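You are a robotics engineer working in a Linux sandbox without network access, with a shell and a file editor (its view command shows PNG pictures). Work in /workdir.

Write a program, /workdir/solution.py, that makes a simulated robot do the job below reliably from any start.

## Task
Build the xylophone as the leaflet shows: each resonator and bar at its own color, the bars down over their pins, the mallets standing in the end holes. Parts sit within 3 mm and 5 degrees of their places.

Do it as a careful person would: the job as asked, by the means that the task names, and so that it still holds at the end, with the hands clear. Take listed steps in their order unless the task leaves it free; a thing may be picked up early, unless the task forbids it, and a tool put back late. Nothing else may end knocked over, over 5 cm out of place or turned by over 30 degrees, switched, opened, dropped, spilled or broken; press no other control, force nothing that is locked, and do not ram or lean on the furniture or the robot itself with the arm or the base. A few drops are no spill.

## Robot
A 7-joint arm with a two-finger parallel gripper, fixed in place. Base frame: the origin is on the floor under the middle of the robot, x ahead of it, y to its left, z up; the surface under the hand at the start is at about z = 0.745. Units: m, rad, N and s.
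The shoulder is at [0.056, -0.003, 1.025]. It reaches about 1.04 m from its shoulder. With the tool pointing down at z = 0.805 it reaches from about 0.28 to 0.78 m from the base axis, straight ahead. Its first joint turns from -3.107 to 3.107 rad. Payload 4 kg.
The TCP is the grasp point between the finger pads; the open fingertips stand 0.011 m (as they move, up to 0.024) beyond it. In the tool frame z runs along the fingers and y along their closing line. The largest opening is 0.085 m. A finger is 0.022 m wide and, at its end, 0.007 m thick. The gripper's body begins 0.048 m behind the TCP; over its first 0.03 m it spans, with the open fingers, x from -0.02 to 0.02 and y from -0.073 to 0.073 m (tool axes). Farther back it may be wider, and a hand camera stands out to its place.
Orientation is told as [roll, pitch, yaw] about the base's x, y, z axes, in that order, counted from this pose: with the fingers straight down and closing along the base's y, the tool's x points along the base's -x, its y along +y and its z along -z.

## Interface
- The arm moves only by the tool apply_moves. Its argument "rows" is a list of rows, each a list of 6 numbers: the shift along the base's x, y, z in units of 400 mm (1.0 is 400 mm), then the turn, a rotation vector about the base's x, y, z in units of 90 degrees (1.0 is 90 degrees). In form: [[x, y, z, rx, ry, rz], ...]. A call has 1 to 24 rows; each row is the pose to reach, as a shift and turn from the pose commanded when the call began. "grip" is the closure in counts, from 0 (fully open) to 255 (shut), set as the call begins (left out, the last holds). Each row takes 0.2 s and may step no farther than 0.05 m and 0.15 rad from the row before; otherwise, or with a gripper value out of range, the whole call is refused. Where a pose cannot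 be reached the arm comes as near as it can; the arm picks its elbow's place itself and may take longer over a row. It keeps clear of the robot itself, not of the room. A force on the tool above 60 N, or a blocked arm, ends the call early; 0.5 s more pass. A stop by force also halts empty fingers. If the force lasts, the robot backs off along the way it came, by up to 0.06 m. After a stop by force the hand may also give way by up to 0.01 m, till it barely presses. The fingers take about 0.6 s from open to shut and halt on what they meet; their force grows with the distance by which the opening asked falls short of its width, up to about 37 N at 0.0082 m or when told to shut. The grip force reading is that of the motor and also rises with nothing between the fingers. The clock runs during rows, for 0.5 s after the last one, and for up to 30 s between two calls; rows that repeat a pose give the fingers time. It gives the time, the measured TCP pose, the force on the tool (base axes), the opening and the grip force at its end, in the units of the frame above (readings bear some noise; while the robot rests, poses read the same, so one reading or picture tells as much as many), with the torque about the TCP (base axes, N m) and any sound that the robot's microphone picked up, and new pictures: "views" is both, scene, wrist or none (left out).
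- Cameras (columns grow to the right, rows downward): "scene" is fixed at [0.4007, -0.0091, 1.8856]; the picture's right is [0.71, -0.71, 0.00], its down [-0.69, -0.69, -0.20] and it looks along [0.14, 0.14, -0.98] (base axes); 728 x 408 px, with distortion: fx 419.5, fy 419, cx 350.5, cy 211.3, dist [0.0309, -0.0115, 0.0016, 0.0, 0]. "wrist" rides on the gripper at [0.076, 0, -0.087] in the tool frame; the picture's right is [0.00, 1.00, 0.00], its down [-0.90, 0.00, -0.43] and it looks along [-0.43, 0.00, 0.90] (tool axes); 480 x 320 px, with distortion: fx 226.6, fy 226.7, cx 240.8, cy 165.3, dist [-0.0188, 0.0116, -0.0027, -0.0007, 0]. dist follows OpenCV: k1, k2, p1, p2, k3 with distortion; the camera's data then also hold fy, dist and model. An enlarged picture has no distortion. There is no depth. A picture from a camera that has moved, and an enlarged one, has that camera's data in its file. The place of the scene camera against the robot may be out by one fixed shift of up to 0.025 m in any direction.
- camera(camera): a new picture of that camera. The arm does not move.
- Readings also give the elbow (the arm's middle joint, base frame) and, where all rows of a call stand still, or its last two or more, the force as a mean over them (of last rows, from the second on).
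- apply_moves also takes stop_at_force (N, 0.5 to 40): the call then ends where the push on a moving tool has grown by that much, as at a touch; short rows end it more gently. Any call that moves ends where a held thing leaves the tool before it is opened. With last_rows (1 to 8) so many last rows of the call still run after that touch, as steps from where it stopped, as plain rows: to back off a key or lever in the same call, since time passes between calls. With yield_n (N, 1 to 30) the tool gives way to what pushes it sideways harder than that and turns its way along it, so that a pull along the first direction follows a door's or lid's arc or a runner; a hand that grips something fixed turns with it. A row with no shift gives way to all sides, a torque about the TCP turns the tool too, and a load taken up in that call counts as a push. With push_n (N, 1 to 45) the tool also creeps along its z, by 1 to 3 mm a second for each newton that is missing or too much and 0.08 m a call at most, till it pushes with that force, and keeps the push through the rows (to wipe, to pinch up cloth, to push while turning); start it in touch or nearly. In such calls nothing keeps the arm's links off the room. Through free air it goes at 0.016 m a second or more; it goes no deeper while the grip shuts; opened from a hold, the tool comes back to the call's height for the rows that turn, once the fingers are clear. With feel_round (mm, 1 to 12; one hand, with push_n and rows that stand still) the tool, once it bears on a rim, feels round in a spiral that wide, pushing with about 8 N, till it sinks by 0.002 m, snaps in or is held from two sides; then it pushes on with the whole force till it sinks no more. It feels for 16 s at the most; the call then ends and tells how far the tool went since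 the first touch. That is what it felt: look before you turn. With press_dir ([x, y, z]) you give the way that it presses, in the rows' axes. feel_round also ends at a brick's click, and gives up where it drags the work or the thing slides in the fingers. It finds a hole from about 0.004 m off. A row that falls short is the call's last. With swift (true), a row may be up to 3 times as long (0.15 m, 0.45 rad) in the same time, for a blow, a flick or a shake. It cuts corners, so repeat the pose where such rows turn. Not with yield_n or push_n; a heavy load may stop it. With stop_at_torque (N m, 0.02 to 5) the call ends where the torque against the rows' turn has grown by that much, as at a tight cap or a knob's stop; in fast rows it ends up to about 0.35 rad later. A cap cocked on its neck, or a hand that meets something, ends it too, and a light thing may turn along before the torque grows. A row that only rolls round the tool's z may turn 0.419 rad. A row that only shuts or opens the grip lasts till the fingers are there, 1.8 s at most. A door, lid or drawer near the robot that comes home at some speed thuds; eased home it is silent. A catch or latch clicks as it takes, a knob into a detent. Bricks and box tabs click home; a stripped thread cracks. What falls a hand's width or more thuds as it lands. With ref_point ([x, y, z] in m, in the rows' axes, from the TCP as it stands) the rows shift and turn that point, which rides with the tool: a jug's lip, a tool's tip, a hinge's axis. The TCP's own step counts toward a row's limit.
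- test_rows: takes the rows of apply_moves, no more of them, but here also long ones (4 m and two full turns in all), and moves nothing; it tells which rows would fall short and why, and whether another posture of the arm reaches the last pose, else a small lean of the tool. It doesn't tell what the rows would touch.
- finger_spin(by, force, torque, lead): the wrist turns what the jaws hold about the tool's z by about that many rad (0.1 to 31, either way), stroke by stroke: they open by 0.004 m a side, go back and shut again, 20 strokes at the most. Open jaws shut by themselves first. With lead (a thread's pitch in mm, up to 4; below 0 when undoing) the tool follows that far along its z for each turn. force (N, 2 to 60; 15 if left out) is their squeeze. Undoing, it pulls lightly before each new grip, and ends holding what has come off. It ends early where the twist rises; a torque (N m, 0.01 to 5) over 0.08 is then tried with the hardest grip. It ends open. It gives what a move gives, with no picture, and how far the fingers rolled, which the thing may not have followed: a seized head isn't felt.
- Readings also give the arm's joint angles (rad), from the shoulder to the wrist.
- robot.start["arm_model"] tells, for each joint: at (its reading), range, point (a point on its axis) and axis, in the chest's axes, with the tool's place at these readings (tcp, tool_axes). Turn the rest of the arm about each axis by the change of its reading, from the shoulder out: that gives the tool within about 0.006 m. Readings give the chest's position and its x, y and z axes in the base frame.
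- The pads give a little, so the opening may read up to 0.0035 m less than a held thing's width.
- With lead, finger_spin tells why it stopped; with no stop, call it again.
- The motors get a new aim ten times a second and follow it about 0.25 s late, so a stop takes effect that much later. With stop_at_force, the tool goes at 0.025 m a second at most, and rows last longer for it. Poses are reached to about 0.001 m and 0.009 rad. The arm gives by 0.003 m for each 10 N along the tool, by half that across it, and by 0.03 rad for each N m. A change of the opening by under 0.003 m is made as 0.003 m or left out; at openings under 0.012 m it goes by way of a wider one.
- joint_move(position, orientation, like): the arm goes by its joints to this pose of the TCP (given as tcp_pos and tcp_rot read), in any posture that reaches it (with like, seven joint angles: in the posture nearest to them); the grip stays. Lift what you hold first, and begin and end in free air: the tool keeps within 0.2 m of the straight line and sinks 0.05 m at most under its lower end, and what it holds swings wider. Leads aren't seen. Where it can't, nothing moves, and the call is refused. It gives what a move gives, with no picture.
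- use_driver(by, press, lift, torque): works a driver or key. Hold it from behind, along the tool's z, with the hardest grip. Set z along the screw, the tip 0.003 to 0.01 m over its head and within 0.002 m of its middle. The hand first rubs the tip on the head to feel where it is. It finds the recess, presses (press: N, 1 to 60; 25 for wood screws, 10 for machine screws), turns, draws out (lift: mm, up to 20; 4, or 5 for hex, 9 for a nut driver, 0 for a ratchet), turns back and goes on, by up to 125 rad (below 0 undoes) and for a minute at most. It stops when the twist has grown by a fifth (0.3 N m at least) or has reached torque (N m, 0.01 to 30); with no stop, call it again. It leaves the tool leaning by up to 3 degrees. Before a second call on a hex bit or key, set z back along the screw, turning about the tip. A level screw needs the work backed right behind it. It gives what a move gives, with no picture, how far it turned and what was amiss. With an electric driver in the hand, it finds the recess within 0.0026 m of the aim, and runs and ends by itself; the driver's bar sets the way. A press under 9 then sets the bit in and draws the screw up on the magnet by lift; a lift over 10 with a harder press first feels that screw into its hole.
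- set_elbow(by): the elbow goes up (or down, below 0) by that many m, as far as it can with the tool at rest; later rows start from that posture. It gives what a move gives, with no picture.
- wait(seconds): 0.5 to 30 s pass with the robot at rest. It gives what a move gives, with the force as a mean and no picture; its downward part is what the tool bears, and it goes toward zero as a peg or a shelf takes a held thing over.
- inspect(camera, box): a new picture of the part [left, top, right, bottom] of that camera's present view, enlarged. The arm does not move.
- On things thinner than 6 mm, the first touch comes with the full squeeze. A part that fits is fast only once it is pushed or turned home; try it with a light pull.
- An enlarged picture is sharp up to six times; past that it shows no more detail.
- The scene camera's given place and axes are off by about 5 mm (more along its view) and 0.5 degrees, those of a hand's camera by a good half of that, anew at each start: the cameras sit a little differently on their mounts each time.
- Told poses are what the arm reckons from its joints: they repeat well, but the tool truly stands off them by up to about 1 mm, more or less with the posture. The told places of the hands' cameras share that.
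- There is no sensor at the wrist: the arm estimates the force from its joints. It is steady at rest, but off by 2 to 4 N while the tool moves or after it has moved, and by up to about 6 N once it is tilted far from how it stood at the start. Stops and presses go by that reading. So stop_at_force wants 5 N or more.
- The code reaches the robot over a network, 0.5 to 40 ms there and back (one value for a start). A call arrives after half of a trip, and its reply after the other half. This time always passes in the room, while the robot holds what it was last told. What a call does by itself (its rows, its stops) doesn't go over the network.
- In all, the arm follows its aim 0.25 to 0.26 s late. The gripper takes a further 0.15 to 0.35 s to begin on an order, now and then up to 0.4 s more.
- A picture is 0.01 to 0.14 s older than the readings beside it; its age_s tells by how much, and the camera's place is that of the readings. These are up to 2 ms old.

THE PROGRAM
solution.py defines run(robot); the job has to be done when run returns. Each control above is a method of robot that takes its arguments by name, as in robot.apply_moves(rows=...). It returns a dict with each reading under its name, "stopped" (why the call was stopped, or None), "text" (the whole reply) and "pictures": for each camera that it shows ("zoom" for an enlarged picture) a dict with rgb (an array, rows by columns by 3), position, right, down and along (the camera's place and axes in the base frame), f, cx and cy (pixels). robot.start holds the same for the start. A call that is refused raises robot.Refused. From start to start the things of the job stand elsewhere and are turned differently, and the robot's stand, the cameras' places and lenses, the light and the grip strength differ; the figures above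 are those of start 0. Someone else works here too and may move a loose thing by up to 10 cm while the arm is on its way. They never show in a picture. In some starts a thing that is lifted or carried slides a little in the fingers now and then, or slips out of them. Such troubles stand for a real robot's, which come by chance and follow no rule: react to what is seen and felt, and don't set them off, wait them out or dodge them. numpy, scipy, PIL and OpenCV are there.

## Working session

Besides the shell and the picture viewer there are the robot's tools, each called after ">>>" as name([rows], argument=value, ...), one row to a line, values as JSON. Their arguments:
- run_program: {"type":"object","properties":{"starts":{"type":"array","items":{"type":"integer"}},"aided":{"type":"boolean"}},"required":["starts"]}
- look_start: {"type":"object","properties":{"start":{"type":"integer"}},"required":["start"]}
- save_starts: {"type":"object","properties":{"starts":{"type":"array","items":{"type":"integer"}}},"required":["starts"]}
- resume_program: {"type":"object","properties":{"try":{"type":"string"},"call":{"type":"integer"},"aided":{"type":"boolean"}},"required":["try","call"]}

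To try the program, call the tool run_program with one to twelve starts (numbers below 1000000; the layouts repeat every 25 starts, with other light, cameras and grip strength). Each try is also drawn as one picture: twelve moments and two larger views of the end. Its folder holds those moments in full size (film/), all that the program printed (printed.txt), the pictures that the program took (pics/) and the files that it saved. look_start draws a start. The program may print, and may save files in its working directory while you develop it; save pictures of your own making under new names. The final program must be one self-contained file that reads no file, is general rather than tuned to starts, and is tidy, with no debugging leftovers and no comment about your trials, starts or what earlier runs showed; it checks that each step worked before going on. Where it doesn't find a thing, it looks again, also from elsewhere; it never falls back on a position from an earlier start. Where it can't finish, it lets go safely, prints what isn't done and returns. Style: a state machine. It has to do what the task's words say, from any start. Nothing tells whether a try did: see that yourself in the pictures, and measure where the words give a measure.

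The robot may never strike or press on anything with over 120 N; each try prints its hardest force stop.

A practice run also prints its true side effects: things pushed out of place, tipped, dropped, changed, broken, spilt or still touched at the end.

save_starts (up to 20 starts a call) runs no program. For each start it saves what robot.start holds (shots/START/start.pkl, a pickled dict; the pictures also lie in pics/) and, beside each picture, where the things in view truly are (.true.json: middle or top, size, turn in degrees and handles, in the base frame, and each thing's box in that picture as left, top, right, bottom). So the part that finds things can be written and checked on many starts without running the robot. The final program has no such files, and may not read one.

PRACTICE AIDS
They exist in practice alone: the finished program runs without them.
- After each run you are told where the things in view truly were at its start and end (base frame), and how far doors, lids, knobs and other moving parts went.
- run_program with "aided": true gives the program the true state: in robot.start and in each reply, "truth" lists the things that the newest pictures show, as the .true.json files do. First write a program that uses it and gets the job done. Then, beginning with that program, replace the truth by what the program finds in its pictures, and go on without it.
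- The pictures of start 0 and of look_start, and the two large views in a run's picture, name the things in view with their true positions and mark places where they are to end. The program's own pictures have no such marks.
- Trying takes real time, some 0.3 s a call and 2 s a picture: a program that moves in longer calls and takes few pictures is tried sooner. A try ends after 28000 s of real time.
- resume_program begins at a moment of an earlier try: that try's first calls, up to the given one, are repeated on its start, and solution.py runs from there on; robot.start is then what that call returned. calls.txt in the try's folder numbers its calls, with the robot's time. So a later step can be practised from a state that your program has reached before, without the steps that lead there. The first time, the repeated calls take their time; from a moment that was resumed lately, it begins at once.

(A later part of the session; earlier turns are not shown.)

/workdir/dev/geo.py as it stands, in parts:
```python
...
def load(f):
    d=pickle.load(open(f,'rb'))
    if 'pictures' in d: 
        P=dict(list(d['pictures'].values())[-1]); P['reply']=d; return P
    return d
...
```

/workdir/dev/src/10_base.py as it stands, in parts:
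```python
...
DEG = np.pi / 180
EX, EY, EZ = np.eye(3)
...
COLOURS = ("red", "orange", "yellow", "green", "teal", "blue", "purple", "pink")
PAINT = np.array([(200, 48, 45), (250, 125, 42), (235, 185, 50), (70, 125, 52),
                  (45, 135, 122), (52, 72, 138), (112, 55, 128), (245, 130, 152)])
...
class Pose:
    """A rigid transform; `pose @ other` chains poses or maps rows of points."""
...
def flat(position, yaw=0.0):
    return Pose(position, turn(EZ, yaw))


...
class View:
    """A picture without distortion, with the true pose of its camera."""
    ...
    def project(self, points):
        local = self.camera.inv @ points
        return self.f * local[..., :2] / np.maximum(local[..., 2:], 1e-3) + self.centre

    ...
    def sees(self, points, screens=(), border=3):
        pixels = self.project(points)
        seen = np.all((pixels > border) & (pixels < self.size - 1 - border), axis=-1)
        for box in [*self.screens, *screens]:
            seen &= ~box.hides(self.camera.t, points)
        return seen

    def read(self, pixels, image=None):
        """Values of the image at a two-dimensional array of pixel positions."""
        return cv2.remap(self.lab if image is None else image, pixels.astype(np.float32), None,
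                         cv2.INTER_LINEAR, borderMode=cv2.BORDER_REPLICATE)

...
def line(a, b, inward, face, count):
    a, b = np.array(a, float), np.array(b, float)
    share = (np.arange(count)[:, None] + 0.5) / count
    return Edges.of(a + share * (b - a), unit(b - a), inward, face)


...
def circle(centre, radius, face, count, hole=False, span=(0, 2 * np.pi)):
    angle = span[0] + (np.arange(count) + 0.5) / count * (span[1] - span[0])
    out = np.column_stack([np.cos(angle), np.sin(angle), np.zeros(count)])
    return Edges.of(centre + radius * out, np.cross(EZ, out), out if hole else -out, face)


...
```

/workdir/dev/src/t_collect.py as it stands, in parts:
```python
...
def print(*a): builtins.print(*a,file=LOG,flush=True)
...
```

View /workdir/pics/b.png

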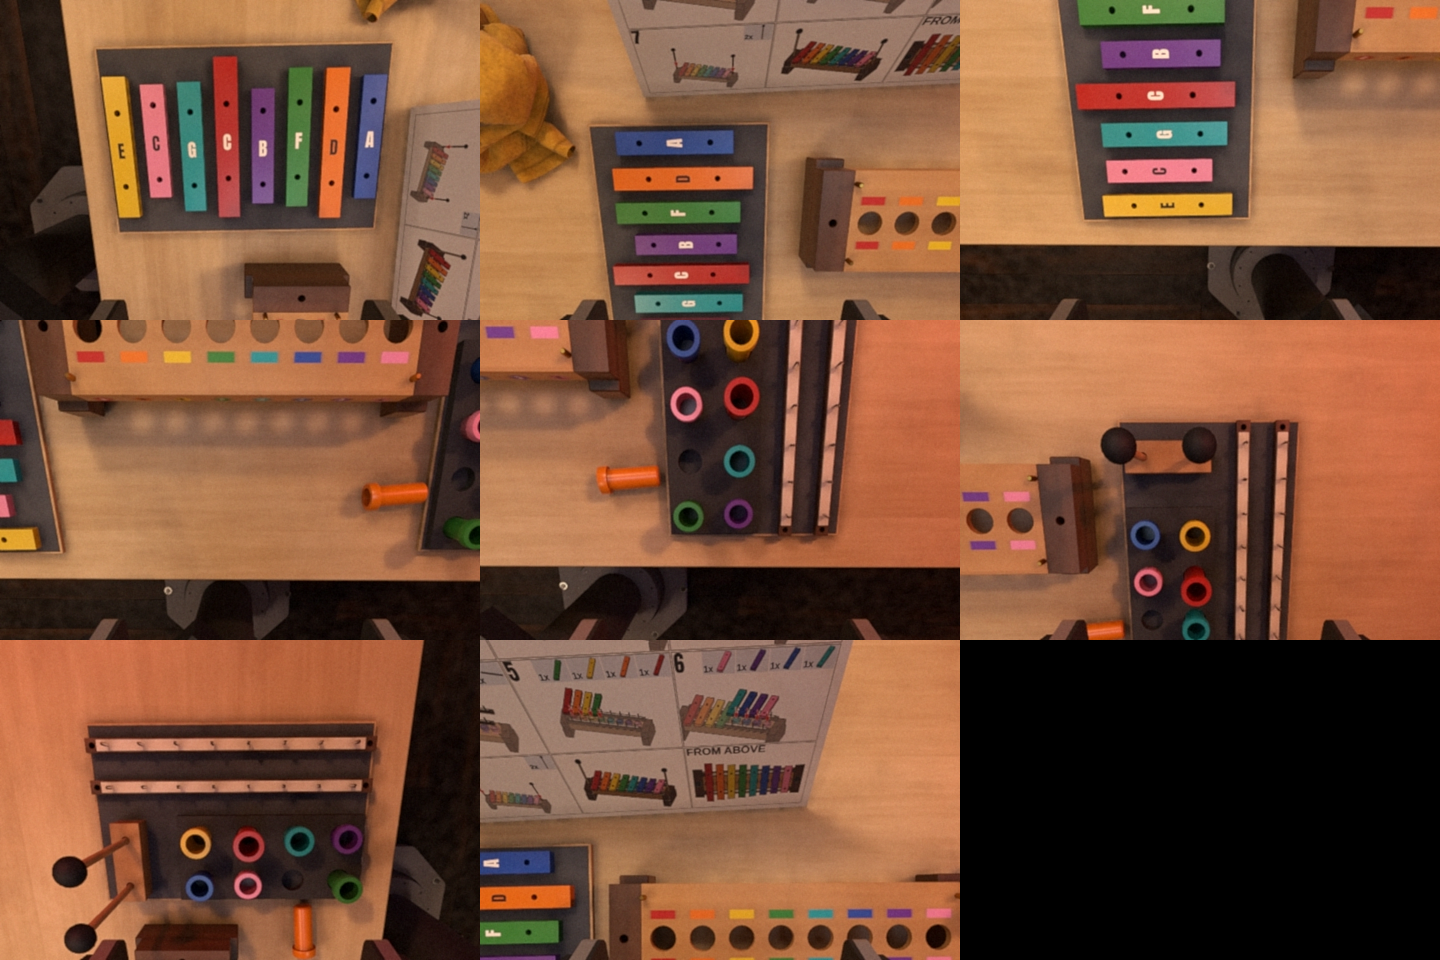

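View /workdir/pics/a.png

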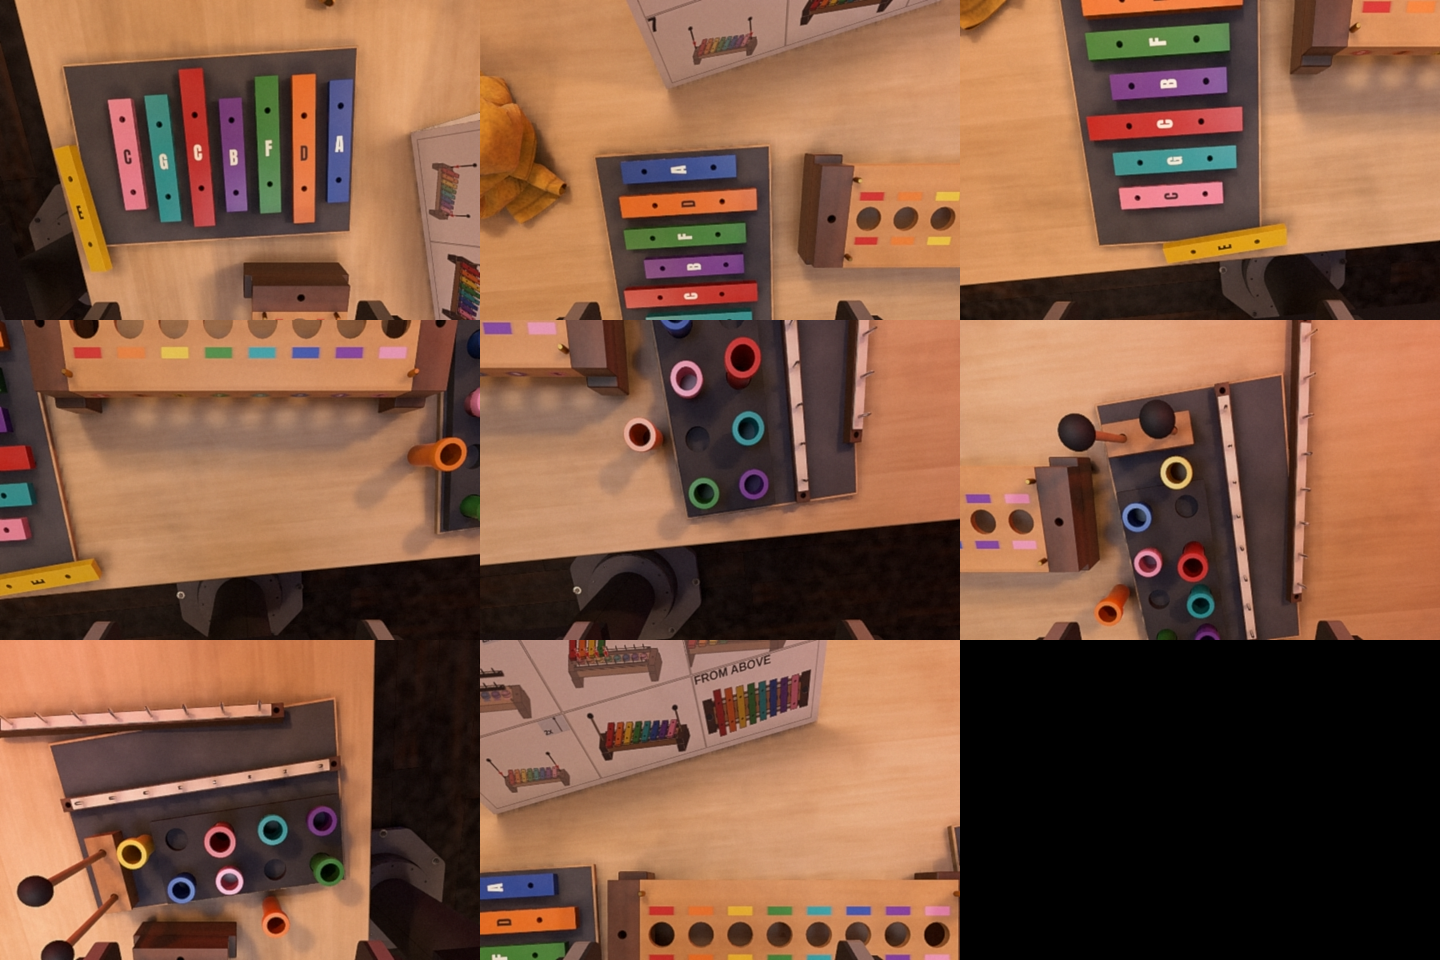

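```bash
cd /workdir/dev; cat > lib.py <<'E'
import pickle,glob,sys,time,os
import numpy as np,cv2
SRC=sorted(glob.glob('/workdir/dev/src/[0-9]*.py'))
for _f in SRC: exec(compile(open(_f).read(),_f,'exec'))
np.set_printoptions(precision=2,suppress=True,linewidth=150)
def mkview(v):
    return View(v,Pose(*v['cam']),Pose(*v['tool']),v.get('gap',.085))
def survey(s,run='010'):
    d=pickle.load(open(f'/workdir/runs/{run if s else "009"}_start{s}/survey.pkl','rb'))
    return [mkview(v) for v in d['views']],Pose(*d['F']),d['truth']
SETS=[0,2,3,7,12,13,17,18,20,1,6,16,21]
def show(im,f='a'): cv2.imwrite(f'/workdir/pics/{f}.png',np.ascontiguousarray(im[:,:,::-1]))
def tile(ims,n):
    ims=list(ims)
    while len(ims)%n: ims.append(ims[0]*0)
    return np.vstack([np.hstack(ims[i:i+n]) for i in range(0,len(ims),n)])
def overlay(view,pts,k=2,col=(0,255,0),im=None):
    if im is None: im=cv2.resize(view.rgb,None,fx=k,fy=k,interpolation=cv2.INTER_CUBIC)
    for p in view.project(np.atleast_2d(pts)):
        if np.all(np.abs(p)<3000): cv2.circle(im,tuple(np.round(((p+.5)*k-.5)*16).astype(int)),14,col,-1,cv2.LINE_AA,4)
    return im
E
cat > col.py <<'E'
from lib import *
import matplotlib; matplotlib.use('Agg'); import matplotlib.pyplot as plt
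fig,ax=plt.subplots(2,1,figsize=(14,10))
rng=np.random.default_rng(0)
for s in SETS[:9]:
    V,F,T=survey(s)
    if s==0: print(T[1],T[-1])
    for vi,v in enumerate(V[:7]):
        hsv=cv2.cvtColor(v.rgb.astype(np.float32)/255,cv2.COLOR_RGB2HSV)
        H=(hsv[...,0]+60)%360-60
        used=np.zeros(H.shape,np.uint8)
        for t in T[1:]:
            c=[i for i,n in enumerate(COLOURS) if n in t['name']]
            if not c: continue
            c=c[0]; ctr=np.array(t['centre'])
            if 'bar' in t['name']:
                P=flat(ctr+[0,0,.0065],t['yaw']*DEG); k=0
                ax_=EX if t['size'][0]>t['size'][1] else EY
                pts=P@(np.array([-.055,-.028,-.02,.02,.028,.055])[:,None]*ax_)
            else:
                k=1; pts=ctr+rng.uniform(-1,1,(8,3))*[.006,.006,.4*t['size'][2]]
            ok=v.sees(pts)
            px=v.project(pts[ok]).round().astype(int)
            ax[k].scatter(H[px[:,1],px[:,0]],hsv[px[:,1],px[:,0],1],c=[PAINT[c]/255],s=6)
        if vi in (3,5,6):
            yy,xx=rng.integers(0,320,300),rng.integers(0,480,300)
            m=hsv[yy,xx,2]>.25
            for k in (0,1): ax[k].scatter(H[yy,xx][m],hsv[yy,xx,1][m],c='k',s=1)
for a in ax: a.grid(); a.set_xticks(range(-60,301,20))
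plt.tight_layout(); plt.savefig('/workdir/pics/a.png',dpi=90)
E
python3 col.py
```

```text
Traceback (most recent call last):
  File "/workdir/dev/col.py", line 2, in <module>
    import matplotlib; matplotlib.use('Agg'); import matplotlib.pyplot as plt
    ^^^^^^^^^^^^^^^^^
ModuleNotFoundError: No module named 'matplotlib'
```

```bash
cd /workdir/dev; cat > col.py <<'E'
from lib import *
im=np.full((900,1440,3),255,np.uint8)
def sc(k,H,S,c,r):
    for h,s in zip(H,S): cv2.circle(im,(int((h+60)*4),int(k*450+440-s*430)),r,tuple(int(x) for x in c),-1)
for h in range(-60,301,20):
    cv2.line(im,((h+60)*4,0),((h+60)*4,900),(220,220,220));cv2.putText(im,str(h),((h+60)*4,450),0,.4,(0,0,0))
for k in (0,1):
    for s in np.arange(0,1.01,.2): cv2.line(im,(0,int(k*450+440-s*430)),(1440,int(k*450+440-s*430)),(220,220,220))
rng=np.random.default_rng(0)
for s in SETS[:9]:
    V,F,T=survey(s)
    if s==0: print(T[1],T[-1])
    for vi,v in enumerate(V[:7]):
        hsv=cv2.cvtColor(v.rgb.astype(np.float32)/255,cv2.COLOR_RGB2HSV)
        H=(hsv[...,0]+60)%360-60
        for t in T[1:]:
            c=[i for i,n in enumerate(COLOURS) if n in t['name']]
            if not c: continue
            c=c[0]; ctr=np.array(t['centre'])
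            if 'bar' in t['name']:
                P=flat(ctr+[0,0,.0065],t['yaw']*DEG); k=0
                ax_=EX if t['size'][0]>t['size'][1] else EY
                pts=P@(np.array([-.055,-.028,-.02,.02,.028,.055])[:,None]*ax_)
            else:
                k=1; pts=ctr+rng.uniform(-1,1,(8,3))*[.006,.006,.4*t['size'][2]]
            ok=v.sees(pts)
            px=v.project(pts[ok]).round().astype(int)
            sc(k,H[px[:,1],px[:,0]],hsv[px[:,1],px[:,0],1],PAINT[c],2)
        if vi in (3,5,6):
            yy,xx=rng.integers(0,320,300),rng.integers(0,480,300)
            m=hsv[yy,xx,2]>.25
            for k in (0,1): sc(k,H[yy,xx][m],hsv[yy,xx,1][m],(0,0,0),0)
show(im)
E
python3 col.py
```

```text
{'name': 'red resonator', 'centre': [0.536, -0.263, 0.795], 'size': [0.033, 0.031, 0.08], 'yaw': -90.0, 'tilt': 0, 'foot_top_z': [0.755, 0.835]} {'name': 'pink resonator', 'centre': [0.536, -0.207, 0.774], 'size': [0.033, 0.031, 0.039], 'yaw': -90.0, 'tilt': 0, 'foot_top_z': [0.755, 0.794]}
```

View /workdir/pics/a.png

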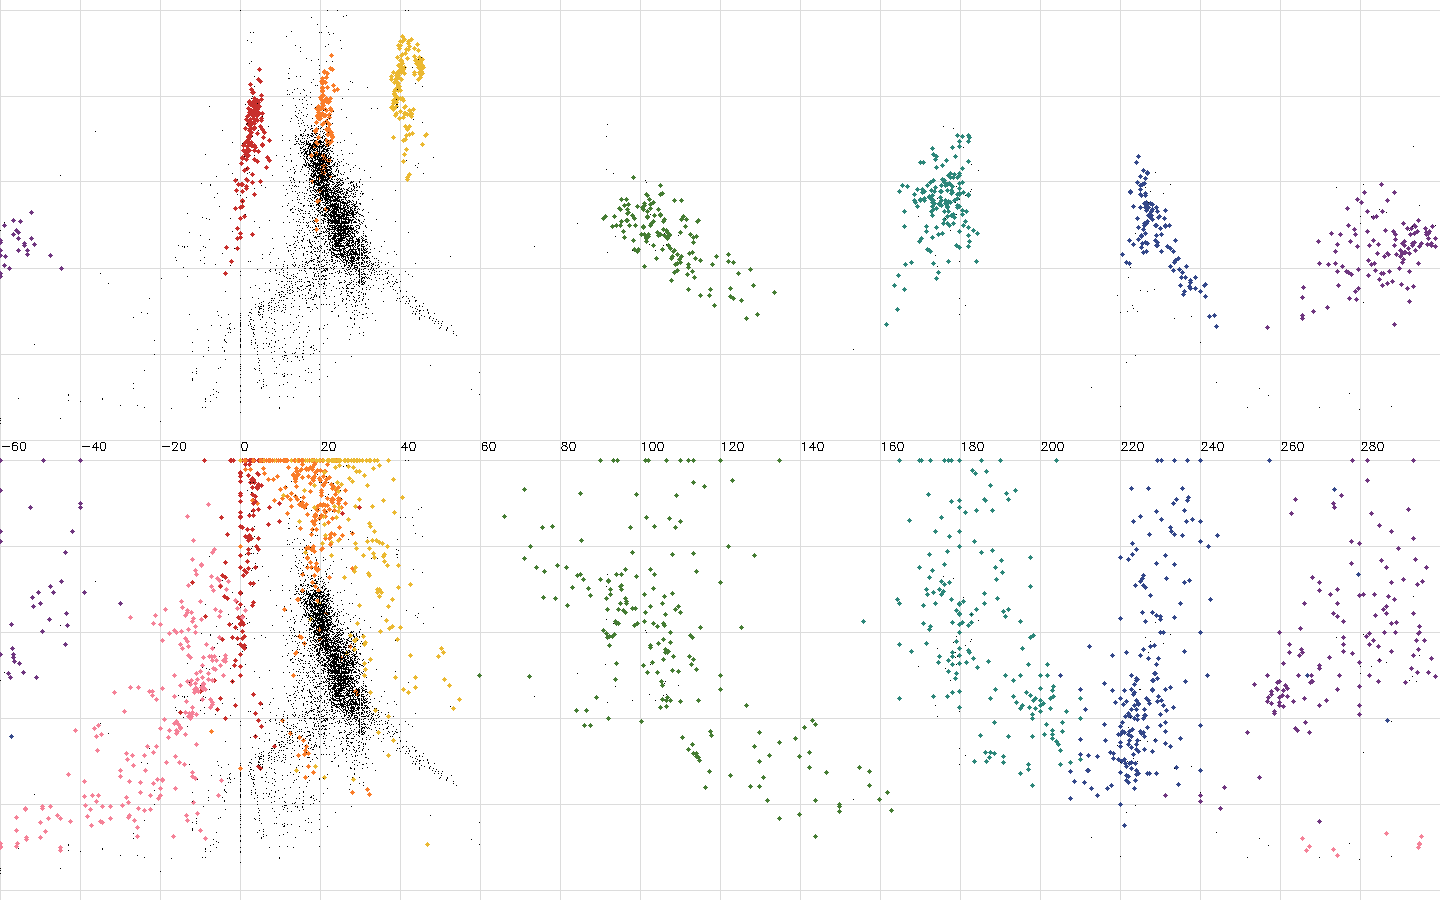

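```bash
cd /workdir/runs; ls 005_start5 006_start5 007_start5 | tr '\n' ' '; python3 -c "
import cv2
for n in ['tray','tray2','tray3','frame','frameside']: print(n,cv2.imread('005_start5/%s.png'%n).shape)
"
```

```text
005_start5: calls.txt film film.png frame.pkl frame.png frameside.pkl frameside.png leaf.pkl leaf.png pics printed.txt solution.py tray.pkl tray.png tray2.pkl tray2.png tray3.pkl tray3.png  006_start5: c0_0.pkl c0_1.pkl c0_m.pkl c0_m.png c1_0.pkl c1_1.pkl c1_m.pkl c1_m.png c2_0.pkl c2_1.pkl c2_m.pkl c2_m.png c3_0.pkl c3_1.pkl c3_m.pkl c3_m.png c4_0.pkl c4_1.pkl c4_m.pkl c4_m.png c5_0.pkl c5_1.pkl c5_m.pkl c5_m.png c6_0.pkl c6_1.pkl c6_m.pkl c6_m.png c7_0.pkl c7_1.pkl c7_m.pkl c7_m.png c8_0.pkl c8_1.pkl c8_m.pkl c8_m.png c9_0.pkl c9_1.pkl c9_m.pkl c9_m.png calls.txt film film.png hand.pkl mal0.pkl mal0.png mal1.pkl mal1.png pics printed.txt solution.py  007_start5: calls.txt film film.png g0.pkl g100.pkl g130.pkl g160.pkl g180.pkl g210.pkl g230.pkl g255.pkl hand0.pkl hand1.pkl hand2.pkl pics printed.txt solution.py tray (1286, 973, 3)
tray2 (801, 1921, 3)
tray3 (722, 1325, 3)
frame (642, 1682, 3)
frameside (603, 1446, 3)
```

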